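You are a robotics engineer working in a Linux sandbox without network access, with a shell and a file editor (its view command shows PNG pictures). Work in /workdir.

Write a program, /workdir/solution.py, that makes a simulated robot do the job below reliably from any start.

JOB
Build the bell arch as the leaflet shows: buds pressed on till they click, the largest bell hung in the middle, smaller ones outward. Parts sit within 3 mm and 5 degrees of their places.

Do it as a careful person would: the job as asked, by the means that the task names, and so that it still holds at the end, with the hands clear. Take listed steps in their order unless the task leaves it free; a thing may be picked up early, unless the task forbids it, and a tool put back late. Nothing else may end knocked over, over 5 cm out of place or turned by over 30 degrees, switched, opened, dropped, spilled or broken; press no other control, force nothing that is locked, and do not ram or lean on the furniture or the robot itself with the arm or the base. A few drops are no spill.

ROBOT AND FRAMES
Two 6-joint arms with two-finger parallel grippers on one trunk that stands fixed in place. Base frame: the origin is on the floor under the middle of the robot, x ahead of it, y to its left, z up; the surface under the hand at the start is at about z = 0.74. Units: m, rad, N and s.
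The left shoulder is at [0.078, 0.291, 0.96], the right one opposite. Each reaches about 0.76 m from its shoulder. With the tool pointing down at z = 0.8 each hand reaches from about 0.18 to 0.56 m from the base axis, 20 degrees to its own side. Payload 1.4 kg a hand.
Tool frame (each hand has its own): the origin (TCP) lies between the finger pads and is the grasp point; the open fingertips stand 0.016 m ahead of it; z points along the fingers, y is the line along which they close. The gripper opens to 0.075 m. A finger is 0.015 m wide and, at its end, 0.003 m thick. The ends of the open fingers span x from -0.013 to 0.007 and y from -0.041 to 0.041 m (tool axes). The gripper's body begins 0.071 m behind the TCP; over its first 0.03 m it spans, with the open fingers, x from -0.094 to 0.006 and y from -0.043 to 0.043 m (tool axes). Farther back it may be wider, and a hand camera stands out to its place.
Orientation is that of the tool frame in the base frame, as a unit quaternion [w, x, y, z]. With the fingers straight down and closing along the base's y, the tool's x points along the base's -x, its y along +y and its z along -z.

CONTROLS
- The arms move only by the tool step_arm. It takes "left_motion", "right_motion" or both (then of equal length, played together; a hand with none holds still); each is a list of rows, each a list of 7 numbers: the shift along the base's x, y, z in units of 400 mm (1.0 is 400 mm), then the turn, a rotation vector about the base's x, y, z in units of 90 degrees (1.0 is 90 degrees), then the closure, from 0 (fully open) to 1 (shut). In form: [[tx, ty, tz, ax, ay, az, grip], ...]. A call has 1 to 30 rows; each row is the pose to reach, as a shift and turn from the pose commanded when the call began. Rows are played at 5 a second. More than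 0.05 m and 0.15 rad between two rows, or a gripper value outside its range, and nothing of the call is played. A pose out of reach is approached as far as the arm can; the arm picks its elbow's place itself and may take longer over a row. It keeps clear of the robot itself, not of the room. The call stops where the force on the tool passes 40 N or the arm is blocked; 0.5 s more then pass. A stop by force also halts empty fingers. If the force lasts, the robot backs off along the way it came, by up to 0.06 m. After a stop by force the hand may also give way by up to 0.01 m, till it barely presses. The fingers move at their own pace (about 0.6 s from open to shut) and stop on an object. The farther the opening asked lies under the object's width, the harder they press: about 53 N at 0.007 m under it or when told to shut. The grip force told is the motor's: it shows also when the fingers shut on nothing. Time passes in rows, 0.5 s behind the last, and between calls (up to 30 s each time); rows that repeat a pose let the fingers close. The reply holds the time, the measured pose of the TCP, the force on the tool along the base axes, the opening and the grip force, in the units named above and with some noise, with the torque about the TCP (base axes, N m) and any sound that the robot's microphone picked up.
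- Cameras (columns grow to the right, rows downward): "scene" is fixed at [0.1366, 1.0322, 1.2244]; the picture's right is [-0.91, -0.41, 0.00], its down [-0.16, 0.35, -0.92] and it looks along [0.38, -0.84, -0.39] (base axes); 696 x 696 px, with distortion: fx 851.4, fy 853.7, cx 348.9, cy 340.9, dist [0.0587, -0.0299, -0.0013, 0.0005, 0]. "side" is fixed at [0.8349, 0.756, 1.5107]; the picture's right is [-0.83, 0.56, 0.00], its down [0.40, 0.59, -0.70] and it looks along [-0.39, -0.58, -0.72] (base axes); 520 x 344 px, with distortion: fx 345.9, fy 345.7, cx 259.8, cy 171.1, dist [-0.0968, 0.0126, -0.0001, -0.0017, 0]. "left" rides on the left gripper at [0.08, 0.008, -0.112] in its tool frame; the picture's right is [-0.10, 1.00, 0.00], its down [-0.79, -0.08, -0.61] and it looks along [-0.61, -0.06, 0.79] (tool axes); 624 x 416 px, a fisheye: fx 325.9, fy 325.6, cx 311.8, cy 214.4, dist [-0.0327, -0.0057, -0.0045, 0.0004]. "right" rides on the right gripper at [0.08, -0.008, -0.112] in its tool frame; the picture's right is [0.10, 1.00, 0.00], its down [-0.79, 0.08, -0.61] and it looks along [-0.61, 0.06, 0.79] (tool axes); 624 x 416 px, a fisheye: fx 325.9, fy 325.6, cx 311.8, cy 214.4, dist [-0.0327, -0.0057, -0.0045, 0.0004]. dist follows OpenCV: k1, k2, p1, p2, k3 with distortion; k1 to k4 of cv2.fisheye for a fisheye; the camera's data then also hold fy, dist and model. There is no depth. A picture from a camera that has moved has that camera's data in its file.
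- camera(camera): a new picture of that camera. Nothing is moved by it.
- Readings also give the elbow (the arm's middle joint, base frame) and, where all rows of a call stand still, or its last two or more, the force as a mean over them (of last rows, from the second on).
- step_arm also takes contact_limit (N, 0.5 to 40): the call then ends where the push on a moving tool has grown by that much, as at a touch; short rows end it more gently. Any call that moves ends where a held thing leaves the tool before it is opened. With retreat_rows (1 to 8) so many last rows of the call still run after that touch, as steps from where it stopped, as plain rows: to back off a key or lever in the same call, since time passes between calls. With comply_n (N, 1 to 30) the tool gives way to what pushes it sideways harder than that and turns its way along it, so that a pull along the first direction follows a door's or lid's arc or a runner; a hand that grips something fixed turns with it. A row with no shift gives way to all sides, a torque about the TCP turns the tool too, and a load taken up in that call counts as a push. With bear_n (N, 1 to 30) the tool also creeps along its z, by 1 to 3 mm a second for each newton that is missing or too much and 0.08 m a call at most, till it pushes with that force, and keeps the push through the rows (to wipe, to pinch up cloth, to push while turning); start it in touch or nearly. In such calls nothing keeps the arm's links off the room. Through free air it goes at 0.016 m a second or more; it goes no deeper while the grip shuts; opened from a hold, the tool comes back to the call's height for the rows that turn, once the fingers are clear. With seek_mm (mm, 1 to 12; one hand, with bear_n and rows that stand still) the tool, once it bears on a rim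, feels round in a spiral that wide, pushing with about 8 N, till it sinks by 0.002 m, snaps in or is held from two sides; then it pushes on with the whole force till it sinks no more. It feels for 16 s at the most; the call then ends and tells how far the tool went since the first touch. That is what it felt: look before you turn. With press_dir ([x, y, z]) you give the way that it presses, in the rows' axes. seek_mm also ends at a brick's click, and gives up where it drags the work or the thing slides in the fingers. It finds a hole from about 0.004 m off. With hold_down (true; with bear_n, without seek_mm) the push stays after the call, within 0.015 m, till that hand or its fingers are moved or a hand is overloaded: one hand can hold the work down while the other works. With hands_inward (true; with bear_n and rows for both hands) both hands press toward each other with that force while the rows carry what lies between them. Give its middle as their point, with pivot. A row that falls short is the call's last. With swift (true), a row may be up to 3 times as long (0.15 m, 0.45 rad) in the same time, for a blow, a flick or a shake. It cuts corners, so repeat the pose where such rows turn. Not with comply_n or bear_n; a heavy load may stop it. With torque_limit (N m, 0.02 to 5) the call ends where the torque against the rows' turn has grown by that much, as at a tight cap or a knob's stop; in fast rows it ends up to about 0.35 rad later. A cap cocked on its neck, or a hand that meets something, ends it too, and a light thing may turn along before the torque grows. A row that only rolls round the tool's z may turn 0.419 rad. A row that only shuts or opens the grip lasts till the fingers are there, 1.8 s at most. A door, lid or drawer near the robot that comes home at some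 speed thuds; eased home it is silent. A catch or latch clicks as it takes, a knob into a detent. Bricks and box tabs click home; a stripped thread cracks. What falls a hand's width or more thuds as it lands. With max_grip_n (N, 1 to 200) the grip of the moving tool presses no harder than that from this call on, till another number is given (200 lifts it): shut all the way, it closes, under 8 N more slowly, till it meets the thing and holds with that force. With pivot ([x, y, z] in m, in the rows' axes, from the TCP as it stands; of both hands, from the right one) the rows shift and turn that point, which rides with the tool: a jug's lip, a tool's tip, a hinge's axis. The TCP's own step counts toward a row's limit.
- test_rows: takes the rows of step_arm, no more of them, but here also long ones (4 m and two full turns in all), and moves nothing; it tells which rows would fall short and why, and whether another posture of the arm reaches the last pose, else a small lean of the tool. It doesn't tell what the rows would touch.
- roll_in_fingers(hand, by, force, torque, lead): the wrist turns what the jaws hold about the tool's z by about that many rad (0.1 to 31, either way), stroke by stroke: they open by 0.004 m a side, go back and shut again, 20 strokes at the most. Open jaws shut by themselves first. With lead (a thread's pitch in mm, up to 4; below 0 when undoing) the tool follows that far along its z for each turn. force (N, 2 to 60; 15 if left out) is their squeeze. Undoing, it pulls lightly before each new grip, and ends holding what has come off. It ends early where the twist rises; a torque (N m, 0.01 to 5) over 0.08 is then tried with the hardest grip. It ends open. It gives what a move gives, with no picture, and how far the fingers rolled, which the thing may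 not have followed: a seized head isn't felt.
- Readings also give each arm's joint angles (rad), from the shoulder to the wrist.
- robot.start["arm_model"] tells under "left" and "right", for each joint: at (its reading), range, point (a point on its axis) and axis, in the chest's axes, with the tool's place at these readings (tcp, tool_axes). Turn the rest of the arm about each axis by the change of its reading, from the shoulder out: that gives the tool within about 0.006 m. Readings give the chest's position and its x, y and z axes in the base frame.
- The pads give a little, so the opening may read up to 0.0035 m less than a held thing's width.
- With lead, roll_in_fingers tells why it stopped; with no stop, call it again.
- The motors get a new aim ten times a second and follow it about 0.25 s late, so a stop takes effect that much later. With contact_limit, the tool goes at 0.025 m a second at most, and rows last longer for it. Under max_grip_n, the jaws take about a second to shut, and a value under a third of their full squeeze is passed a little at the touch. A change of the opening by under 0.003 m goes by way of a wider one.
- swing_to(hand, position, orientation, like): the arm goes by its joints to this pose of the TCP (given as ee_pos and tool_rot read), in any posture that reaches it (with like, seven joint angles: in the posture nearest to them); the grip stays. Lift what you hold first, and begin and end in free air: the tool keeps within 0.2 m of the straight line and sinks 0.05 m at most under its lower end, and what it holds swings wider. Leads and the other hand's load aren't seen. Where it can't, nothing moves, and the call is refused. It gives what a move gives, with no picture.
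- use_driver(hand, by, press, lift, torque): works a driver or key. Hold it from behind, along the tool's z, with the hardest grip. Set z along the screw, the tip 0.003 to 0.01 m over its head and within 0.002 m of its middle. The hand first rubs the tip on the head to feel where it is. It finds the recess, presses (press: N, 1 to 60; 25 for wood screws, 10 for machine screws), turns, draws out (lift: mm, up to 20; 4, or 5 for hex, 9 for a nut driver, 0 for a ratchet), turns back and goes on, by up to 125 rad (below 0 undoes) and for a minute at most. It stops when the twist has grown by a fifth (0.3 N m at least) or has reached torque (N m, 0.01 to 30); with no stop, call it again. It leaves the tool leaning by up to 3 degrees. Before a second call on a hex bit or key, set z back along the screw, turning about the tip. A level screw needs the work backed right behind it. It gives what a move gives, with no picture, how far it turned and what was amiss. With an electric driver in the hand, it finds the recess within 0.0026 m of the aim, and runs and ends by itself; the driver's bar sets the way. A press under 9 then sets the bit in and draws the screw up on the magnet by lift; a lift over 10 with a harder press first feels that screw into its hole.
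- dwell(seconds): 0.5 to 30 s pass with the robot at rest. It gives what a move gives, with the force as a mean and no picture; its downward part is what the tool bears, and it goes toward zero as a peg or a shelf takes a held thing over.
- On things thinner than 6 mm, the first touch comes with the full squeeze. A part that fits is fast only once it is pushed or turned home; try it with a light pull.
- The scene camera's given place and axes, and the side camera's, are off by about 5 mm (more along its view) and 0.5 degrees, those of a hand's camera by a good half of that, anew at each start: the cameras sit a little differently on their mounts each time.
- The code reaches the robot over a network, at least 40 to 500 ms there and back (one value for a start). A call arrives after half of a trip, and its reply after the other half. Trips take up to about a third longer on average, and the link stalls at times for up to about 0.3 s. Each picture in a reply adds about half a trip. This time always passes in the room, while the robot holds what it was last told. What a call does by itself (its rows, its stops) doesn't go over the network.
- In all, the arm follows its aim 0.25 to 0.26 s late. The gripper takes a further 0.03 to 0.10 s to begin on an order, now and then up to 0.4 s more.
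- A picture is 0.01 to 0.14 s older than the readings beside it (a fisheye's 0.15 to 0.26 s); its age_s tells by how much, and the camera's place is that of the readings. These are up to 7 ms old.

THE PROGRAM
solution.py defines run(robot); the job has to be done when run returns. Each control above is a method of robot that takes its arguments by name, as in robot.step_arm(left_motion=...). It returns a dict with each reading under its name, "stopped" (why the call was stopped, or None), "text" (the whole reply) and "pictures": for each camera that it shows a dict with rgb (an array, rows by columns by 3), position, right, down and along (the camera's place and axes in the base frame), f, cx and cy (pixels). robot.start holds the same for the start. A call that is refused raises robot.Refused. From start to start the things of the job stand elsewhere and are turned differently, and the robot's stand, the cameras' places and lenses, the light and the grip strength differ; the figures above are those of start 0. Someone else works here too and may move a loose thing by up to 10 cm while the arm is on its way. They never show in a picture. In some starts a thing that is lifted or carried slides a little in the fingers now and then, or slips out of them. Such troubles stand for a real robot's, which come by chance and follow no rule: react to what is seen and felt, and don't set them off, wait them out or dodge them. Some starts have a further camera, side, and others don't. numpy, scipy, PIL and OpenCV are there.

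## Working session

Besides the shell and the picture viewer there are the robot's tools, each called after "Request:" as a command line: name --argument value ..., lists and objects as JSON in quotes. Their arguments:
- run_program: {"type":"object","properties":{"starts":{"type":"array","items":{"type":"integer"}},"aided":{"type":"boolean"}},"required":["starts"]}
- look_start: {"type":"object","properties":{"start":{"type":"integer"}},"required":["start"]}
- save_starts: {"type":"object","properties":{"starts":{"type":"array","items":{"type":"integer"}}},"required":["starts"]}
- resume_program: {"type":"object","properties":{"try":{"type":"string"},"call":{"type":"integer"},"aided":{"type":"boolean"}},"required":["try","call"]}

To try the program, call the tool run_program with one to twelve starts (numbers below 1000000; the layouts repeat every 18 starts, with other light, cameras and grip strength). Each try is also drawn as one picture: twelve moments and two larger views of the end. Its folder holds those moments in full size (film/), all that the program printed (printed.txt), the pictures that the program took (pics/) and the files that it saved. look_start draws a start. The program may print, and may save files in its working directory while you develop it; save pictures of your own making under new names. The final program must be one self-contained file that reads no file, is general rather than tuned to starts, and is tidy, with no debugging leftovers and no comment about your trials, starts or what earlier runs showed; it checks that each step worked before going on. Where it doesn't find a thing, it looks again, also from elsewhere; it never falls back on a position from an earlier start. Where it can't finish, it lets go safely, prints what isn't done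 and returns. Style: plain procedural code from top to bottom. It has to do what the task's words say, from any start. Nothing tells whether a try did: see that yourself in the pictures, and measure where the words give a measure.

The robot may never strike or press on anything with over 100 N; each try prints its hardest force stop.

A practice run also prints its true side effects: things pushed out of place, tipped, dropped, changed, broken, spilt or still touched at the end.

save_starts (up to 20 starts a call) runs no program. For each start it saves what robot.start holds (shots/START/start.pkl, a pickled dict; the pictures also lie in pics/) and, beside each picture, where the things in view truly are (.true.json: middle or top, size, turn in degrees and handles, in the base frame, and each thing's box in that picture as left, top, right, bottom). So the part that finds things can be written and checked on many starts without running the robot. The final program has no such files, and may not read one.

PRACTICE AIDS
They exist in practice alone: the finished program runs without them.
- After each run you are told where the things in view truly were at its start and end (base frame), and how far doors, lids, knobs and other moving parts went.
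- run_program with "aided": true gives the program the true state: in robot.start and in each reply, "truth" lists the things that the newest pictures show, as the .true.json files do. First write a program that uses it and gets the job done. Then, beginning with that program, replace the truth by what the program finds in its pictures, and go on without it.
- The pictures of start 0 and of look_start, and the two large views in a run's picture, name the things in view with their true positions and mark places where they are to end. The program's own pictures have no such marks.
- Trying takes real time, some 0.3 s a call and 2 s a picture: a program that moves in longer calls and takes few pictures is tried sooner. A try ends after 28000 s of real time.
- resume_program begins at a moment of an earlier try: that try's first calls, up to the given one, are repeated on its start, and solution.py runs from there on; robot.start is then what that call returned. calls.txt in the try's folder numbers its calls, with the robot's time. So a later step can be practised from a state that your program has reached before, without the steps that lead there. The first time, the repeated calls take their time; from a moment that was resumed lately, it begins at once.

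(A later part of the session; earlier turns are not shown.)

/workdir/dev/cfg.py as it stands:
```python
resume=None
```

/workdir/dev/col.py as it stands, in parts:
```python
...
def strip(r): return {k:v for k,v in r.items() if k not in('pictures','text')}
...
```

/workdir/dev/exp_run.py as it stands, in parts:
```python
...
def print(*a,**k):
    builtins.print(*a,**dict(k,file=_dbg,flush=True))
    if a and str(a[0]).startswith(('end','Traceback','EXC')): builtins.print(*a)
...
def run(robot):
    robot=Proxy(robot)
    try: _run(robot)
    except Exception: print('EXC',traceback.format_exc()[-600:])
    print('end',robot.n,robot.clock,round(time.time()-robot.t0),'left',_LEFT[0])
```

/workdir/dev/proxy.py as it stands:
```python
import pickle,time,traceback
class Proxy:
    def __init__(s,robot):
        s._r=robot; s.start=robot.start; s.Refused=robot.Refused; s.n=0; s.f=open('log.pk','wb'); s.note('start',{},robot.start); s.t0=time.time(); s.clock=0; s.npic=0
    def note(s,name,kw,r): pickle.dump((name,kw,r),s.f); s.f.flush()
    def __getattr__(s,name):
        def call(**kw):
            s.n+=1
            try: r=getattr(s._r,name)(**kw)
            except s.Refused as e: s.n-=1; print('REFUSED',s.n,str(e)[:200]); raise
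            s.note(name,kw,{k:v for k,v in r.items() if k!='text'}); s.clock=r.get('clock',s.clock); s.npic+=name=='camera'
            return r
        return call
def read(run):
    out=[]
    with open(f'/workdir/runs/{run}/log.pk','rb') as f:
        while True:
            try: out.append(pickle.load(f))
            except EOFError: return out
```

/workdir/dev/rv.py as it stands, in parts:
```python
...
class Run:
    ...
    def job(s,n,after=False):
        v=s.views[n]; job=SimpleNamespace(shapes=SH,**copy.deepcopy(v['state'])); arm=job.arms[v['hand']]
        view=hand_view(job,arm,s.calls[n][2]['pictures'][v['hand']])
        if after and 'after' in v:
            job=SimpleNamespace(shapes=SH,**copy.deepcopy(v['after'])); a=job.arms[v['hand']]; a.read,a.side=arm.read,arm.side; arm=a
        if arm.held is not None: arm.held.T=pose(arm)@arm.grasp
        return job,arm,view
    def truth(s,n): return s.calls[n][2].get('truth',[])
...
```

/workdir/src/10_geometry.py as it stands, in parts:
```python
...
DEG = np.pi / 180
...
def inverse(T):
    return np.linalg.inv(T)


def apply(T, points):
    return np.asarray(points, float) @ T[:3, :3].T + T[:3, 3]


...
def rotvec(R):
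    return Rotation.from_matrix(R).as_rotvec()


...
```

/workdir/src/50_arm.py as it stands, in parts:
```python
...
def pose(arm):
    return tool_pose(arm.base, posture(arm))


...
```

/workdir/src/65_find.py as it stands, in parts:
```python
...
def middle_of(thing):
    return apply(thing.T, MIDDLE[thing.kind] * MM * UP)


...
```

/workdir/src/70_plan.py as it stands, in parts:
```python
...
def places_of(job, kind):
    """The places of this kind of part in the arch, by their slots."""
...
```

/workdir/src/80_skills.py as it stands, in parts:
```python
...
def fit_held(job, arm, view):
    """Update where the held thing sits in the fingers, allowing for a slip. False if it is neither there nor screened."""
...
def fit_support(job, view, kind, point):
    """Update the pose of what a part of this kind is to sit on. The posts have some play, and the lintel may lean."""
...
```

Request:
run_program --starts '[110,128,146,66,47,49,95,97,104,39]' --aided true

```text
start 110: the program ran to its end; ended at 269 s after 149 calls; force stops 0; side effects: none; picture: runs/021_start110/film.png
truly, at the start (base frame, m): rosewood plinth middle [0.459, 0.2, 0.775], turned 101.0 degrees; turned post middle [0.526, 0.557, 0.847], turned 60.0 degrees; turned post middle [0.432, -0.178, 0.847], turned 116.0 degrees; lintel middle [0.29, 0.209, 0.799], turned -90.0 degrees; tiny brass bell middle [0.289, -0.066, 0.78], turned -146.0 degrees; small brass bell middle [0.286, 0.511, 0.783], turned 148.0 degrees; medium brass bell middle [0.492, -0.192, 0.786], turned 3.0 degrees; large brass bell middle [0.457, 0.701, 0.752], turned -4.0 degrees; medium brass bell middle [0.347, 0.562, 0.786], turned -80.0 degrees; small brass bell middle [0.274, -0.012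, 0.783], turned 115.0 degrees; tiny brass bell middle [0.355, -0.21, 0.78], turned -50.0 degrees; brass bud middle [0.426, 0.548, 0.778], turned 46.0 degrees; brass bud middle [0.568, -0.093, 0.75], turned 76.0 degrees; blue felt board middle [0.374, 0.21, 0.755], turned -90.0 degrees
truly, at the end (base frame, m): rosewood plinth middle [0.459, 0.2, 0.775], turned 101.0 degrees; turned post middle [0.409, 0.359, 0.862], turned 41.0 degrees; turned post middle [0.474, 0.035, 0.862], turned 141.0 degrees; lintel middle [0.46, 0.201, 0.95], turned 101.0 degrees; tiny brass bell middle [0.289, -0.066, 0.78], turned -146.0 degrees; small brass bell middle [0.286, 0.511, 0.783], turned 148.0 degrees; medium brass bell middle [0.492, -0.192, 0.786], turned 3.0 degrees; large brass bell middle [0.457, 0.701, 0.752], turned -4.0 degrees; medium brass bell middle [0.347, 0.562, 0.786], turned -80.0 degrees; small brass bell middle [0.274, -0.012, 0.783], turned 115.0 degrees; tiny brass bell middle [0.355, -0.21, 0.78], turned -50.0 degrees; brass bud middle [0.426, 0.548, 0.778], turned 46.0 degrees; brass bud middle [0.568, -0.093, 0.75], turned 76.0 degrees; blue felt board middle [0.374, 0.21, 0.755], turned -90.0 degrees; bell arch leaflet middle [0.69, 0.342, 0.873], turned -82.0 degrees
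EXC ll last):
  File "solution.py", line 2508, in run
    try: _run(robot)
         ~~~~^^^^^^^
  File "solution.py", line 2451, in run
    build_arch(job)
    ~~~~~~~~~~^^^^^
  File "solution.py", line 2436, in build_arch
    if not put_all_in(job, kind):
           ~~~~~~~~~~^^^^^^^^^^^
  File "solution.py", line 2422, in put_all_in
    do_move(job, move)
    ~~~~~~~^^^^^^^^^^^
  File "solution.py", line 2523, in do_move
    if arch_parts(job,'lintel') or job.robot.n>450: raise RuntimeError('stop')
                                                    ^^^^^^^^^^^^^^^^^^^^^^^^^^
RuntimeError: stop

end 149 268.9 497 left ['bud', 'large', 'medium', 'small', 'tiny']

start 128: the program ran to its end; ended at 223 s after 135 calls; force stops 0; side effects: none; picture: runs/021_start128/film.png
truly, at the start (base frame, m): rosewood plinth middle [0.459, 0.2, 0.775], turned 101.0 degrees; turned post middle [0.526, 0.557, 0.847], turned 59.0 degrees; turned post middle [0.432, -0.178, 0.847], turned 116.0 degrees; lintel middle [0.29, 0.209, 0.799], turned -90.0 degrees; tiny brass bell middle [0.289, -0.066, 0.78], turned -146.0 degrees; small brass bell middle [0.286, 0.511, 0.783], turned 148.0 degrees; medium brass bell middle [0.492, -0.193, 0.786], turned 3.0 degrees; large brass bell middle [0.457, 0.701, 0.752], turned -4.0 degrees; medium brass bell middle [0.347, 0.562, 0.786], turned -80.0 degrees; small brass bell middle [0.274, -0.012, 0.783], turned 115.0 degrees; tiny brass bell middle [0.355, -0.21, 0.78], turned -51.0 degrees; brass bud middle [0.426, 0.548, 0.778], turned 46.0 degrees; brass bud middle [0.568, -0.093, 0.75], turned 76.0 degrees; blue felt board middle [0.374, 0.21, 0.755], turned -90.0 degrees
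truly, at the end (base frame, m): rosewood plinth middle [0.459, 0.2, 0.775], turned 101.0 degrees; turned post middle [0.41, 0.358, 0.862], turned 40.0 degrees; turned post middle [0.474, 0.035, 0.862], turned 138.0 degrees; lintel middle [0.461, 0.2, 0.95], turned 101.0 degrees; tiny brass bell middle [0.289, -0.066, 0.78], turned -146.0 degrees; small brass bell middle [0.286, 0.511, 0.783], turned 148.0 degrees; medium brass bell middle [0.492, -0.193, 0.786], turned 3.0 degrees; large brass bell middle [0.457, 0.701, 0.752], turned -4.0 degrees; medium brass bell middle [0.347, 0.562, 0.786], turned -80.0 degrees; small brass bell middle [0.274, -0.012, 0.783], turned 115.0 degrees; tiny brass bell middle [0.355, -0.21, 0.78], turned -51.0 degrees; brass bud middle [0.426, 0.548, 0.778], turned 46.0 degrees; brass bud middle [0.568, -0.093, 0.75], turned 76.0 degrees; blue felt board middle [0.374, 0.21, 0.755], turned -90.0 degrees; bell arch leaflet middle [0.69, 0.342, 0.873], turned -82.0 degrees
EXC ll last):
  File "solution.py", line 2508, in run
    try: _run(robot)
         ~~~~^^^^^^^
  File "solution.py", line 2451, in run
    build_arch(job)
    ~~~~~~~~~~^^^^^
  File "solution.py", line 2436, in build_arch
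    if not put_all_in(job, kind):
           ~~~~~~~~~~^^^^^^^^^^^
  File "solution.py", line 2422, in put_all_in
    do_move(job, move)
    ~~~~~~~^^^^^^^^^^^
  File "solution.py", line 2523, in do_move
    if arch_parts(job,'lintel') or job.robot.n>450: raise RuntimeError('stop')
                                                    ^^^^^^^^^^^^^^^^^^^^^^^^^^
RuntimeError: stop

end 135 223.0 432 left ['bud', 'large', 'medium', 'small', 'tiny']

start 146: the program ran to its end; ended at 268 s after 155 calls; force stops 0; side effects: none; picture: runs/021_start146/film.png
truly, at the start (base frame, m): rosewood plinth middle [0.459, 0.2, 0.775], turned 101.0 degrees; turned post middle [0.526, 0.557, 0.847], turned 60.0 degrees; turned post middle [0.432, -0.178, 0.847], turned 116.0 degrees; lintel middle [0.29, 0.209, 0.799], turned -90.0 degrees; tiny brass bell middle [0.289, -0.066, 0.78], turned -146.0 degrees; small brass bell middle [0.286, 0.511, 0.783], turned 148.0 degrees; medium brass bell middle [0.492, -0.192, 0.786], turned 3.0 degrees; large brass bell middle [0.457, 0.701, 0.752], turned -4.0 degrees; medium brass bell middle [0.347, 0.562, 0.786], turned -80.0 degrees; small brass bell middle [0.274, -0.012, 0.783], turned 115.0 degrees; tiny brass bell middle [0.355, -0.21, 0.78], turned -50.0 degrees; brass bud middle [0.426, 0.548, 0.778], turned 46.0 degrees; brass bud middle [0.568, -0.093, 0.75], turned 76.0 degrees; blue felt board middle [0.374, 0.21, 0.755], turned -90.0 degrees
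truly, at the end (base frame, m): rosewood plinth middle [0.459, 0.2, 0.775], turned 101.0 degrees; turned post middle [0.409, 0.359, 0.862], turned 41.0 degrees; turned post middle [0.474, 0.035, 0.862], turned 138.0 degrees; lintel middle [0.461, 0.202, 0.95], turned 101.0 degrees; tiny brass bell middle [0.289, -0.066, 0.78], turned -146.0 degrees; small brass bell middle [0.286, 0.511, 0.783], turned 148.0 degrees; medium brass bell middle [0.492, -0.192, 0.786], turned 3.0 degrees; large brass bell middle [0.457, 0.701, 0.752], turned -4.0 degrees; medium brass bell middle [0.347, 0.562, 0.786], turned -80.0 degrees; small brass bell middle [0.274, -0.012, 0.783], turned 115.0 degrees; tiny brass bell middle [0.355, -0.21, 0.78], turned -50.0 degrees; brass bud middle [0.426, 0.548, 0.778], turned 46.0 degrees; brass bud middle [0.568, -0.093, 0.75], turned 76.0 degrees; blue felt board middle [0.374, 0.21, 0.755], turned -90.0 degrees; bell arch leaflet middle [0.69, 0.342, 0.873], turned -82.0 degrees
EXC ll last):
  File "solution.py", line 2508, in run
    try: _run(robot)
         ~~~~^^^^^^^
  File "solution.py", line 2451, in run
    build_arch(job)
    ~~~~~~~~~~^^^^^
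  File "solution.py", line 2436, in build_arch
    if not put_all_in(job, kind):
           ~~~~~~~~~~^^^^^^^^^^^
  File "solution.py", line 2422, in put_all_in
    do_move(job, move)
    ~~~~~~~^^^^^^^^^^^
  File "solution.py", line 2523, in do_move
    if arch_parts(job,'lintel') or job.robot.n>450: raise RuntimeError('stop')
                                                    ^^^^^^^^^^^^^^^^^^^^^^^^^^
RuntimeError: stop

end 155 267.1 506 left ['bud', 'large', 'medium', 'small', 'tiny']

start 66: the program ran to its end; ended at 354 s after 222 calls; force stops 0; side effects: none; picture: runs/021_start66/film.png
truly, at the start (base frame, m): rosewood plinth middle [0.533, 0.195, 0.775], turned -89.0 degrees; turned post middle [0.452, 0.169, 0.847], turned 98.0 degrees; turned post middle [0.66, -0.124, 0.83], turned -17.0 degrees; lintel middle [0.379, 0.193, 0.799], turned -89.0 degrees; tiny brass bell middle [0.321, 0.036, 0.78], turned -55.0 degrees; small brass bell middle [0.61, 0.439, 0.783], turned 106.0 degrees; medium brass bell middle [0.692, -0.018, 0.75], turned -84.0 degrees; large brass bell middle [0.422, 0.45, 0.789], turned -1.0 degrees; medium brass bell middle [0.373, 0.602, 0.786], turned 132.0 degrees; small brass bell middle [0.361, -0.066, 0.783], turned 16.0 degrees; tiny brass bell middle [0.489, -0.224, 0.78], turned 174.0 degrees; brass bud middle [0.471, 0.51, 0.778], turned 129.0 degrees; brass bud middle [0.527, -0.165, 0.778], turned -56.0 degrees; blue felt board middle [0.463, 0.194, 0.755], turned -89.0 degrees
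truly, at the end (base frame, m): rosewood plinth middle [0.533, 0.195, 0.775], turned -89.0 degrees; turned post middle [0.548, 0.361, 0.862], turned 128.0 degrees; turned post middle [0.554, 0.031, 0.862], turned -42.0 degrees; lintel middle [0.531, 0.195, 0.95], turned -89.0 degrees; tiny brass bell middle [0.321, 0.036, 0.78], turned -55.0 degrees; small brass bell middle [0.61, 0.439, 0.783], turned 106.0 degrees; medium brass bell middle [0.435, -0.149, 0.768], turned -159.0 degrees; large brass bell middle [0.422, 0.45, 0.789], turned -1.0 degrees; medium brass bell middle [0.373, 0.602, 0.786], turned 132.0 degrees; small brass bell middle [0.361, -0.066, 0.783], turned 16.0 degrees; tiny brass bell middle [0.489, -0.224, 0.78], turned 174.0 degrees; brass bud middle [0.471, 0.51, 0.778], turned 129.0 degrees; brass bud middle [0.527, -0.165, 0.778], turned -56.0 degrees; blue felt board middle [0.463, 0.194, 0.755], turned -89.0 degrees; bell arch leaflet middle [0.836, 0.318, 0.873], turned -70.0 degrees
EXC ll last):
  File "solution.py", line 2508, in run
    try: _run(robot)
         ~~~~^^^^^^^
  File "solution.py", line 2451, in run
    build_arch(job)
    ~~~~~~~~~~^^^^^
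  File "solution.py", line 2436, in build_arch
    if not put_all_in(job, kind):
           ~~~~~~~~~~^^^^^^^^^^^
  File "solution.py", line 2422, in put_all_in
    do_move(job, move)
    ~~~~~~~^^^^^^^^^^^
  File "solution.py", line 2523, in do_move
    if arch_parts(job,'lintel') or job.robot.n>450: raise RuntimeError('stop')
                                                    ^^^^^^^^^^^^^^^^^^^^^^^^^^
RuntimeError: stop

end 222 353.8 728 left ['bud', 'large', 'medium', 'small', 'tiny']

start 47: the program ran to its end; ended at 298 s after 195 calls; force stops 0; side effects: none; picture: runs/021_start47/film.png
truly, at the start (base frame, m): rosewood plinth middle [0.441, 0.044, 0.775], turned -87.0 degrees; turned post middle [0.531, 0.204, 0.83], turned 172.0 degrees; turned post middle [0.648, -0.187, 0.755], turned 92.0 degrees; lintel middle [0.278, 0.012, 0.792], turned 105.0 degrees; tiny brass bell middle [0.283, -0.214, 0.78], turned -87.0 degrees; small brass bell middle [0.354, 0.381, 0.783], turned -75.0 degrees; medium brass bell middle [0.521, -0.297, 0.786], turned 66.0 degrees; large brass bell middle [0.298, 0.361, 0.789], turned -93.0 degrees; medium brass bell middle [0.394, 0.273, 0.786], turned -108.0 degrees; small brass bell middle [0.238, -0.217, 0.783], turned 86.0 degrees; tiny brass bell middle [0.327, -0.384, 0.78], turned 17.0 degrees; brass bud middle [0.257, 0.418, 0.778], turned -139.0 degrees; brass bud middle [0.341, -0.336, 0.778], turned 3.0 degrees; blue felt board middle [0.371, 0.041, 0.755], turned -87.0 degrees
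truly, at the end (base frame, m): rosewood plinth middle [0.441, 0.044, 0.775], turned -87.0 degrees; turned post middle [0.451, 0.21, 0.862], turned 164.0 degrees; turned post middle [0.466, -0.12, 0.862], turned 157.0 degrees; lintel middle [0.439, 0.044, 0.95], turned -87.0 degrees; tiny brass bell middle [0.283, -0.214, 0.78], turned -87.0 degrees; small brass bell middle [0.354, 0.381, 0.783], turned -75.0 degrees; medium brass bell middle [0.521, -0.297, 0.786], turned 66.0 degrees; large brass bell middle [0.298, 0.361, 0.789], turned -93.0 degrees; medium brass bell middle [0.394, 0.273, 0.786], turned -108.0 degrees; small brass bell middle [0.238, -0.217, 0.783], turned 86.0 degrees; tiny brass bell middle [0.327, -0.384, 0.78], turned 17.0 degrees; brass bud middle [0.257, 0.418, 0.778], turned -139.0 degrees; brass bud middle [0.341, -0.336, 0.778], turned 3.0 degrees; blue felt board middle [0.371, 0.041, 0.755], turned -87.0 degrees; bell arch leaflet middle [0.719, 0.24, 0.873], turned -99.0 degrees
EXC ll last):
  File "solution.py", line 2508, in run
    try: _run(robot)
         ~~~~^^^^^^^
  File "solution.py", line 2451, in run
    build_arch(job)
    ~~~~~~~~~~^^^^^
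  File "solution.py", line 2436, in build_arch
    if not put_all_in(job, kind):
           ~~~~~~~~~~^^^^^^^^^^^
  File "solution.py", line 2422, in put_all_in
    do_move(job, move)
    ~~~~~~~^^^^^^^^^^^
  File "solution.py", line 2523, in do_move
    if arch_parts(job,'lintel') or job.robot.n>450: raise RuntimeError('stop')
                                                    ^^^^^^^^^^^^^^^^^^^^^^^^^^
RuntimeError: stop

end 195 298.0 592 left ['bud', 'large', 'medium', 'small', 'tiny']

start 49: the program ran to its end; ended at 410 s after 274 calls; force stops 0; side effects: none; picture: runs/021_start49/film.png
truly, at the start (base frame, m): rosewood plinth middle [0.494, 0.048, 0.775], turned -90.0 degrees; turned post middle [0.662, 0.219, 0.807], turned -54.0 degrees; turned post middle [0.619, -0.054, 0.83], turned -23.0 degrees; lintel middle [0.34, 0.048, 0.799], turned -90.0 degrees; tiny brass bell middle [0.34, -0.283, 0.78], turned 165.0 degrees; small brass bell middle [0.574, 0.463, 0.783], turned 51.0 degrees; medium brass bell middle [0.474, -0.322, 0.786], turned 178.0 degrees; large brass bell middle [0.636, 0.315, 0.759], turned 78.0 degrees; medium brass bell middle [0.327, 0.428, 0.786], turned -128.0 degrees; small brass bell middle [0.293, -0.344, 0.783], turned 2.0 degrees; tiny brass bell middle [0.4, -0.326, 0.78], turned 64.0 degrees; brass bud middle [0.438, 0.268, 0.778], turned -98.0 degrees; brass bud middle [0.57, -0.372, 0.778], turned 2.0 degrees; blue felt board middle [0.424, 0.048, 0.755], turned -90.0 degrees
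truly, at the end (base frame, m): rosewood plinth middle [0.494, 0.048, 0.775], turned -90.0 degrees; turned post middle [0.512, 0.213, 0.862], turned -6.0 degrees; turned post middle [0.512, -0.117, 0.862], turned -21.0 degrees; lintel middle [0.493, 0.049, 0.95], turned -90.0 degrees; tiny brass bell middle [0.34, -0.283, 0.78], turned 165.0 degrees; small brass bell middle [0.574, 0.463, 0.783], turned 51.0 degrees; medium brass bell middle [0.474, -0.322, 0.786], turned 178.0 degrees; large brass bell middle [0.636, 0.315, 0.759], turned 78.0 degrees; medium brass bell middle [0.327, 0.428, 0.786], turned -128.0 degrees; small brass bell middle [0.293, -0.344, 0.783], turned 2.0 degrees; tiny brass bell middle [0.4, -0.326, 0.78], turned 64.0 degrees; brass bud middle [0.438, 0.268, 0.778], turned -98.0 degrees; brass bud middle [0.57, -0.372, 0.778], turned 2.0 degrees; blue felt board middle [0.424, 0.048, 0.755], turned -90.0 degrees; bell arch leaflet middle [0.757, 0.24, 0.873], turned -89.0 degrees
EXC ll last):
  File "solution.py", line 2508, in run
    try: _run(robot)
         ~~~~^^^^^^^
  File "solution.py", line 2451, in run
    build_arch(job)
    ~~~~~~~~~~^^^^^
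  File "solution.py", line 2436, in build_arch
    if not put_all_in(job, kind):
           ~~~~~~~~~~^^^^^^^^^^^
  File "solution.py", line 2422, in put_all_in
    do_move(job, move)
    ~~~~~~~^^^^^^^^^^^
  File "solution.py", line 2523, in do_move
    if arch_parts(job,'lintel') or job.robot.n>450: raise RuntimeError('stop')
                                                    ^^^^^^^^^^^^^^^^^^^^^^^^^^
RuntimeError: stop

end 274 409.3 738 left ['bud', 'large', 'medium', 'small', 'tiny']

start 95: the program ran to its end; ended at 321 s after 172 calls; force stops 0; side effects: none; picture: runs/021_start95/film.png
truly, at the start (base frame, m): rosewood plinth middle [0.547, 0.086, 0.775], turned -90.0 degrees; turned post middle [0.473, 0.354, 0.847], turned -161.0 degrees; turned post middle [0.4, -0.321, 0.847], turned 96.0 degrees; lintel middle [0.396, 0.136, 0.79], turned 87.0 degrees; tiny brass bell middle [0.376, -0.164, 0.78], turned -90.0 degrees; small brass bell middle [0.635, 0.383, 0.783], turned -166.0 degrees; medium brass bell middle [0.618, -0.299, 0.786], turned -2.0 degrees; large brass bell middle [0.431, 0.486, 0.789], turned 157.0 degrees; medium brass bell middle [0.342, 0.39, 0.786], turned 34.0 degrees; small brass bell middle [0.631, -0.032, 0.783], turned -33.0 degrees; tiny brass bell middle [0.439, -0.267, 0.78], turned -114.0 degrees; brass bud middle [0.524, 0.369, 0.778], turned -36.0 degrees; brass bud middle [0.525, -0.188, 0.778], turned 112.0 degrees; blue felt board middle [0.477, 0.086, 0.755], turned -90.0 degrees
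truly, at the end (base frame, m): rosewood plinth middle [0.547, 0.086, 0.775], turned -90.0 degrees; turned post middle [0.566, 0.251, 0.862], turned 178.0 degrees; turned post middle [0.564, -0.079, 0.863], turned 167.0 degrees; lintel middle [0.546, 0.086, 0.95], turned -90.0 degrees; tiny brass bell middle [0.376, -0.164, 0.78], turned -90.0 degrees; small brass bell middle [0.635, 0.383, 0.783], turned -166.0 degrees; medium brass bell middle [0.618, -0.299, 0.786], turned -2.0 degrees; large brass bell middle [0.431, 0.486, 0.789], turned 157.0 degrees; medium brass bell middle [0.343, 0.39, 0.786], turned 34.0 degrees; small brass bell middle [0.44, -0.062, 0.783], turned -60.0 degrees; tiny brass bell middle [0.439, -0.267, 0.78], turned -114.0 degrees; brass bud middle [0.524, 0.369, 0.778], turned -36.0 degrees; brass bud middle [0.525, -0.188, 0.778], turned 112.0 degrees; blue felt board middle [0.477, 0.086, 0.755], turned -90.0 degrees; bell arch leaflet middle [0.86, 0.128, 0.873], turned -96.0 degrees
EXC ll last):
  File "solution.py", line 2508, in run
    try: _run(robot)
         ~~~~^^^^^^^
  File "solution.py", line 2451, in run
    build_arch(job)
    ~~~~~~~~~~^^^^^
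  File "solution.py", line 2436, in build_arch
    if not put_all_in(job, kind):
           ~~~~~~~~~~^^^^^^^^^^^
  File "solution.py", line 2422, in put_all_in
    do_move(job, move)
    ~~~~~~~^^^^^^^^^^^
  File "solution.py", line 2523, in do_move
    if arch_parts(job,'lintel') or job.robot.n>450: raise RuntimeError('stop')
                                                    ^^^^^^^^^^^^^^^^^^^^^^^^^^
RuntimeError: stop

end 172 320.4 578 left ['bud', 'large', 'medium', 'small', 'tiny']

start 97: the program ran to its end; ended at 681 s after 371 calls; force stops 0; side effects: none; picture: runs/021_start97/film.png
truly, at the start (base frame, m): rosewood plinth middle [0.614, 0.083, 0.772], turned 8.0 degrees; turned post middle [0.475, 0.512, 0.847], turned 15.0 degrees; turned post middle [0.587, -0.062, 0.83], turned -52.0 degrees; lintel middle [0.328, 0.206, 0.799], turned -90.0 degrees; tiny brass bell middle [0.314, -0.044, 0.78], turned -90.0 degrees; small brass bell middle [0.529, 0.546, 0.783], turned -1.0 degrees; medium brass bell middle [0.512, -0.277, 0.75], turned 176.0 degrees; large brass bell middle [0.48, 0.383, 0.789], turned 30.0 degrees; medium brass bell middle [0.392, 0.474, 0.786], turned 38.0 degrees; small brass bell middle [0.367, -0.074, 0.783], turned -4.0 degrees; tiny brass bell middle [0.406, -0.154, 0.78], turned -134.0 degrees; brass bud middle [0.49, 0.296, 0.778], turned 128.0 degrees; brass bud middle [0.445, -0.069, 0.778], turned 55.0 degrees; blue felt board middle [0.412, 0.207, 0.755], turned -90.0 degrees
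truly, at the end (base frame, m): rosewood plinth middle [0.467, 0.212, 0.775], turned -73.0 degrees; turned post middle [0.437, 0.375, 0.862], turned -9.0 degrees; turned post middle [0.533, 0.059, 0.862], turned -35.0 degrees; lintel middle [0.466, 0.212, 0.95], turned -73.0 degrees; tiny brass bell middle [0.314, -0.044, 0.78], turned -90.0 degrees; small brass bell middle [0.529, 0.547, 0.783], turned -1.0 degrees; medium brass bell middle [0.512, -0.277, 0.75], turned 176.0 degrees; large brass bell middle [0.29, 0.475, 0.789], turned 148.0 degrees; medium brass bell middle [0.392, 0.474, 0.786], turned 38.0 degrees; small brass bell middle [0.367, -0.074, 0.783], turned -4.0 degrees; tiny brass bell middle [0.406, -0.153, 0.78], turned -134.0 degrees; brass bud middle [0.496, -0.122, 0.778], turned 117.0 degrees; brass bud middle [0.373, -0.023, 0.778], turned 60.0 degrees; blue felt board middle [0.412, 0.207, 0.755], turned -90.0 degrees; bell arch leaflet middle [0.715, 0.42, 0.873], turned -85.0 degrees
EXC ll last):
  File "solution.py", line 2508, in run
    try: _run(robot)
         ~~~~^^^^^^^
  File "solution.py", line 2451, in run
    build_arch(job)
    ~~~~~~~~~~^^^^^
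  File "solution.py", line 2436, in build_arch
    if not put_all_in(job, kind):
           ~~~~~~~~~~^^^^^^^^^^^
  File "solution.py", line 2422, in put_all_in
    do_move(job, move)
    ~~~~~~~^^^^^^^^^^^
  File "solution.py", line 2523, in do_move
    if arch_parts(job,'lintel') or job.robot.n>450: raise RuntimeError('stop')
                                                    ^^^^^^^^^^^^^^^^^^^^^^^^^^
RuntimeError: stop

end 371 679.8 994 left ['bud', 'large', 'medium', 'small', 'tiny']

start 104: the program ran to its end; ended at 507 s after 317 calls; force stops 0; side effects: none; picture: runs/021_start104/film.png
truly, at the start (base frame, m): rosewood plinth middle [0.589, 0.158, 0.775], turned 88.0 degrees; turned post middle [0.443, 0.311, 0.847], turned 93.0 degrees; turned post middle [0.472, -0.059, 0.847], turned 109.0 degrees; lintel middle [0.344, 0.145, 0.79], turned 91.0 degrees; tiny brass bell middle [0.366, -0.075, 0.78], turned -91.0 degrees; small brass bell middle [0.387, 0.511, 0.783], turned 26.0 degrees; medium brass bell middle [0.619, -0.232, 0.786], turned -42.0 degrees; large brass bell middle [0.461, 0.587, 0.789], turned -38.0 degrees; medium brass bell middle [0.384, 0.39, 0.786], turned -91.0 degrees; small brass bell middle [0.481, 0.046, 0.783], turned -94.0 degrees; tiny brass bell middle [0.522, -0.21, 0.78], turned -179.0 degrees; brass bud middle [0.607, 0.5, 0.778], turned -46.0 degrees; brass bud middle [0.466, -0.25, 0.778], turned 83.0 degrees; blue felt board middle [0.468, 0.174, 0.755], turned -91.0 degrees
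truly, at the end (base frame, m): rosewood plinth middle [0.474, 0.226, 0.775], turned 89.0 degrees; turned post middle [0.457, 0.391, 0.863], turned 104.0 degrees; turned post middle [0.453, 0.061, 0.863], turned 127.0 degrees; lintel middle [0.475, 0.226, 0.95], turned 89.0 degrees; tiny brass bell middle [0.366, -0.075, 0.78], turned -91.0 degrees; small brass bell middle [0.387, 0.511, 0.783], turned 26.0 degrees; medium brass bell middle [0.619, -0.232, 0.786], turned -42.0 degrees; large brass bell middle [0.461, 0.587, 0.789], turned -38.0 degrees; medium brass bell middle [0.384, 0.39, 0.786], turned -91.0 degrees; small brass bell middle [0.423, -0.151, 0.783], turned -147.0 degrees; tiny brass bell middle [0.523, -0.21, 0.78], turned -179.0 degrees; brass bud middle [0.607, 0.5, 0.778], turned -46.0 degrees; brass bud middle [0.466, -0.25, 0.778], turned 83.0 degrees; blue felt board middle [0.469, 0.174, 0.755], turned -91.0 degrees; bell arch leaflet middle [0.788, 0.178, 0.873], turned -85.0 degrees
EXC ll last):
  File "solution.py", line 2508, in run
    try: _run(robot)
         ~~~~^^^^^^^
  File "solution.py", line 2451, in run
    build_arch(job)
    ~~~~~~~~~~^^^^^
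  File "solution.py", line 2436, in build_arch
    if not put_all_in(job, kind):
           ~~~~~~~~~~^^^^^^^^^^^
  File "solution.py", line 2422, in put_all_in
    do_move(job, move)
    ~~~~~~~^^^^^^^^^^^
  File "solution.py", line 2523, in do_move
    if arch_parts(job,'lintel') or job.robot.n>450: raise RuntimeError('stop')
                                                    ^^^^^^^^^^^^^^^^^^^^^^^^^^
RuntimeError: stop

end 317 506.5 827 left ['bud', 'large', 'medium', 'small', 'tiny']

start 39: the program ran to its end; ended at 251 s after 159 calls; force stops 0; side effects: none; picture: runs/021_start39/film.png
truly, at the start (base frame, m): rosewood plinth middle [0.383, 0.059, 0.775], turned -91.0 degrees; turned post middle [0.532, 0.236, 0.755], turned 27.0 degrees; turned post middle [0.298, -0.049, 0.847], turned 146.0 degrees; lintel middle [0.229, 0.062, 0.799], turned -91.0 degrees; tiny brass bell middle [0.185, -0.188, 0.78], turned -114.0 degrees; small brass bell middle [0.463, 0.47, 0.783], turned -12.0 degrees; medium brass bell middle [0.339, -0.332, 0.786], turned 92.0 degrees; large brass bell middle [0.369, 0.515, 0.777], turned -119.0 degrees; medium brass bell middle [0.205, 0.353, 0.786], turned -48.0 degrees; small brass bell middle [0.324, -0.184, 0.783], turned 37.0 degrees; tiny brass bell middle [0.273, -0.42, 0.747], turned -51.0 degrees; brass bud middle [0.27, 0.391, 0.778], turned 93.0 degrees; brass bud middle [0.481, -0.263, 0.76], turned -128.0 degrees; blue felt board middle [0.313, 0.06, 0.755], turned -91.0 degrees; bell arch leaflet middle [0.67, 0.253, 0.873], turned -74.0 degrees
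truly, at the end (base frame, m): rosewood plinth middle [0.383, 0.059, 0.775], turned -91.0 degrees; turned post middle [0.404, 0.223, 0.862], turned -14.0 degrees; turned post middle [0.398, -0.107, 0.862], turned 126.0 degrees; lintel middle [0.382, 0.059, 0.95], turned -91.0 degrees; tiny brass bell middle [0.185, -0.188, 0.78], turned -114.0 degrees; small brass bell middle [0.463, 0.47, 0.783], turned -12.0 degrees; medium brass bell middle [0.339, -0.332, 0.786], turned 92.0 degrees; large brass bell middle [0.369, 0.515, 0.777], turned -119.0 degrees; medium brass bell middle [0.205, 0.353, 0.786], turned -48.0 degrees; small brass bell middle [0.324, -0.184, 0.783], turned 37.0 degrees; tiny brass bell middle [0.273, -0.42, 0.747], turned -51.0 degrees; brass bud middle [0.27, 0.391, 0.778], turned 93.0 degrees; brass bud middle [0.481, -0.263, 0.76], turned -128.0 degrees; blue felt board middle [0.313, 0.06, 0.755], turned -91.0 degrees; bell arch leaflet middle [0.67, 0.253, 0.873], turned -74.0 degrees
EXC ll last):
  File "solution.py", line 2508, in run
    try: _run(robot)
         ~~~~^^^^^^^
  File "solution.py", line 2451, in run
    build_arch(job)
    ~~~~~~~~~~^^^^^
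  File "solution.py", line 2436, in build_arch
    if not put_all_in(job, kind):
           ~~~~~~~~~~^^^^^^^^^^^
  File "solution.py", line 2422, in put_all_in
    do_move(job, move)
    ~~~~~~~^^^^^^^^^^^
  File "solution.py", line 2523, in do_move
    if arch_parts(job,'lintel') or job.robot.n>450: raise RuntimeError('stop')
                                                    ^^^^^^^^^^^^^^^^^^^^^^^^^^
RuntimeError: stop

end 159 250.8 517 left ['bud', 'large', 'medium', 'small', 'tiny']
```

```bash
cd /workdir/dev && sed -i "s/    except Exception: print('EXC',traceback.format_exc()\[-600:\])/    except Exception as e: print('EXC','stop' if str(e)=='stop' else traceback.format_exc()[-600:])/" exp_run.py && cat > t117.py <<'E'
from rv import *
import re
for name in sys.argv[1:]:
    R=Run(name); print('==',name)
    for line in open(f'../runs/{name}/dbg.txt'):
        if 'lintel goal' in line: print(line.strip()[:70])
        if line.startswith('  diag'):
            tag,n=line.split()[1],int(line.split()[2]); job,arm,view=R.job(n); first=arm.grasp.copy()
            ok=fit_held(job,arm,view); ok2=fit_support(job,view,'lintel',middle_of(arm.held)); spot=places_of(job,'lintel')[0]
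            rel=inverse(spot.T)@pose(arm)@arm.grasp; ends=apply(rel,[(0,.165,0),(0,-.165,0)])-[(0,.165,0),(0,-.165,0)]
            tr=R.truth(n); L=[t for t in tr if t['name']=='lintel']; P=[t for t in tr if 'post' in t['name']]
            print(n,tag[:8].ljust(8),int(ok),int(ok2),'ends',(ends*1000).round(1).tolist(),'pitch %.1f'%(rotvec(rel[:3,:3])[1]/DEG),'slip %.1f'%(rotvec((first@inverse(arm.grasp))[:3,:3])[1]/DEG),
              'true z',[(round(t['centre'][2]*1000-950),t.get('tilt',0)) for t in L],'posts',[(round(t['centre'][2]*1000-862),t.get('tilt',0)) for t in P],'F',line.split('[')[1].strip()[:-1])
E
python t117.py 021_start{110,128,146,104,66} 2>&1 | cut -c1-200
```

```text
== 021_start110
#118 t222 r412 lintel goal 0 left hooks 16 p0.0 m0.2 from [293. 237. 7
139 before   1 1 ends [[-0.2, -1.2, 44.4], [0.7, -1.2, 44.4]] pitch -1.2 slip -0.0 true z [(45, 0)] posts [(0, 0), (0, 0)] F -3.1  0.4 -2. 
141 enter    1 1 ends [[0.3, -0.3, 18.8], [0.6, -0.3, 23.9]] pitch -4.5 slip -0.1 true z [(21, 4)] posts [(0, 0), (0, 0)] F -2.1  0.3 -1.7
143 glide0.0 1 1 ends [[-1.5, -0.5, 2.6], [1.5, -0.5, 6.6]] pitch -0.7 slip -0.0 true z [(5, 0)] posts [(1, 1), (1, 1)] F 7.7 -0.4 -0.8
145 glide0.0 1 1 ends [[0.4, -1.3, -0.1], [0.5, -1.3, -0.5]] pitch -0.1 slip 0.0 true z [(1, 1)] posts [(1, 0), (1, 0)] F 6.5 -0.9  0.7
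== 021_start128
#106 t184 r351 lintel goal 0 left hooks 16 p0.0 m0.2 from [292. 238. 7
123 before   1 1 ends [[0.3, 0.6, 45.2], [0.1, 0.6, 46.2]] pitch -1.2 slip 0.0 true z [(46, 1)] posts [(0, 0), (0, 0)] F -5.2  2.3 -3.4
127 enter    1 1 ends [[0.1, -0.5, 13.4], [0.7, -0.3, 25.5]] pitch -5.0 slip -0.2 true z [(19, 5)] posts [(0, 0), (1, 0)] F -5.7  0.6 -4. 
129 glide0.0 1 1 ends [[0.8, -0.0, 8.1], [-0.2, -0.0, 6.6]] pitch -0.7 slip -0.2 true z [(8, 0)] posts [(0, 0), (1, 0)] F 6.4 -1.1 -1.3
131 glide0.0 1 1 ends [[-0.1, 0.1, -0.6], [-0.0, 0.1, -0.3]] pitch 0.2 slip -0.1 true z [(0, 1)] posts [(1, 0), (0, 0)] F 6.9 -1.1  0.9
== 021_start146
#118 t216 r419 lintel goal 0 left hooks 16 p0.0 m0.2 from [293. 239. 7
145 before   1 1 ends [[-1.0, 0.2, 44.5], [-0.6, 0.2, 41.6]] pitch -1.3 slip 0.0 true z [(43, 1)] posts [(0, 0), (0, 0)] F 4.2 -1.5  0. 
147 enter    1 1 ends [[0.4, 0.1, 16.7], [0.5, 0.1, 20.5]] pitch -5.0 slip 0.0 true z [(17, 5)] posts [(0, 0), (1, 0)] F -3.7  1.1 -3.1
149 glide0.0 1 1 ends [[-1.6, 0.3, 0.6], [1.3, 0.4, 2.4]] pitch -0.6 slip -0.0 true z [(2, 0)] posts [(1, 0), (1, 1)] F 6.4 -1.  -0.9
151 glide0.0 1 1 ends [[-1.4, -0.0, -1.3], [1.2, -0.0, 0.7]] pitch 0.4 slip -0.0 true z [(1, 1)] posts [(1, 1), (1, 0)] F 6.7 -2.2  1.3
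== 021_start104
#280 t449 r736 lintel goal 0 left hooks 16 p0.0 m0.1 from [325. 143. 7
307 before   1 1 ends [[1.2, -0.1, 42.1], [1.0, -0.1, 46.7]] pitch -1.1 slip 0.1 true z [(44, 1)] posts [(0, 0), (0, 0)] F -3.4  0.8 -4.9
309 enter    1 1 ends [[0.7, -0.5, 15.1], [-0.0, -0.5, 20.8]] pitch -4.9 slip -0.1 true z [(17, 4)] posts [(1, 0), (1, 0)] F -6.5  1.4 -3.5
311 glide0.0 1 1 ends [[0.8, 0.1, 4.5], [-0.5, 0.1, 0.8]] pitch -1.1 slip 0.2 true z [(3, 1)] posts [(1, 0), (1, 1)] F 8.2 -1.8 -0.8
313 glide0.0 1 1 ends [[-0.3, 0.1, -0.6], [0.4, 0.1, -0.2]] pitch 0.8 slip 0.1 true z [(1, 1)] posts [(1, 0), (1, 0)] F 6.6 -0.6  1. 
== 021_start66
#134 t242 r531 lintel goal 0 left hooks 28 p0.0 m0.3 from [397. 194. 7
158 before   1 1 ends [[-2.2, 0.4, 40.5], [-1.9, 0.4, 41.0]] pitch 0.9 slip 0.0 true z [(42, 2)] posts [(0, 0), (0, 0)] F 5.1 -1.6 -1. 
162 enter    1 1 ends [[-1.5, 0.6, 32.1], [1.0, 0.6, 32.0]] pitch -12.6 slip 14.8 true z [(28, 12)] posts [(1, 3), (1, 4)] F -4.7  1.   2.2
164 glide0.0 1 1 ends [[1.8, 3.0, 29.9], [-1.3, 3.0, 32.9]] pitch -17.2 slip 14.8 true z [(26, 16)] posts [(1, 4), (1, 3)] F 6.9 -0.2  3.4
166 glide0.0 1 1 ends [[0.9, -1.5, 41.3], [-1.5, -1.5, 45.5]] pitch -14.2 slip 14.8 true z [(39, 13)] posts [(0, 0), (0, 0)] F -7.7  2.1 -5.5
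181 before   1 1 ends [[-3.9, 1.5, 43.0], [-1.8, 1.5, 46.3]] pitch -13.9 slip -0.0 true z [(40, 13)] posts [(0, 0), (0, 0)] F 1.1 -0.8 -3.1
185 enter    1 1 ends [[-1.0, 2.0, 32.1], [2.4, 2.1, 26.3]] pitch -13.4 slip -0.1 true z [(25, 13)] posts [(1, 3), (1, 3)] F -7.2  1.6  0.4
187 glide0.0 1 1 ends [[-0.2, 0.4, 42.5], [3.5, 0.4, 42.7]] pitch -0.6 slip -0.1 true z [(43, 1)] posts [(0, 0), (0, 0)] F -10.2   2.   -7.1
192 before   1 1 ends [[2.0, 0.5, 40.5], [1.9, 0.5, 40.4]] pitch 0.0 slip -0.1 true z [(42, 1)] posts [(0, 0), (0, 0)] F -2.3 -1.  -1.4
196 enter    1 1 ends [[5.7, 8.0, 33.3], [4.4, 8.4, 18.5]] pitch 1.3 slip -0.0 true z [(27, 3)] posts [(1, 3), (1, 3)] F -3.7  0.7  2.2
198 glide0.0 1 1 ends [[1.8, -1.4, 35.2], [1.7, -1.4, 34.3]] pitch 0.1 slip 0.0 true z [(36, 1)] posts [(0, 0), (0, 0)] F 10.  -1.   1.3
209 before   1 1 ends [[-2.7, -0.6, 46.1], [-2.9, -0.6, 43.6]] pitch 0.2 slip -0.1 true z [(46, 1)] posts [(0, 0), (0, 0)] F -5.6  1.1 -4. 
212 enter    1 1 ends [[1.6, -0.2, 21.2], [0.8, -0.2, 16.6]] pitch 2.4 slip -0.1 true z [(21, 3)] posts [(1, 1), (1, 1)] F -5.1  1.1 -3.5
214 glide0.0 1 1 ends [[-0.3, -0.6, 11.4], [0.1, -0.6, 11.7]] pitch -0.6 slip -0.1 true z [(13, 0)] posts [(1, 0), (1, 0)] F 8.7 -2.3  1.2
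216 glide0.0 1 1 ends [[-0.1, -0.6, 1.8], [0.2, -0.6, 2.5]] pitch -0.0 slip -0.1 true z [(3, 1)] posts [(1, 1), (1, 0)] F 4.3 -1.2  0.7
218 glide0.0 1 1 ends [[0.7, 0.0, -1.0], [-0.2, 0.0, -0.4]] pitch -0.1 slip -0.1 true z [(0, 1)] posts [(1, 0), (1, 0)] F 1.5 0.  0.2
```

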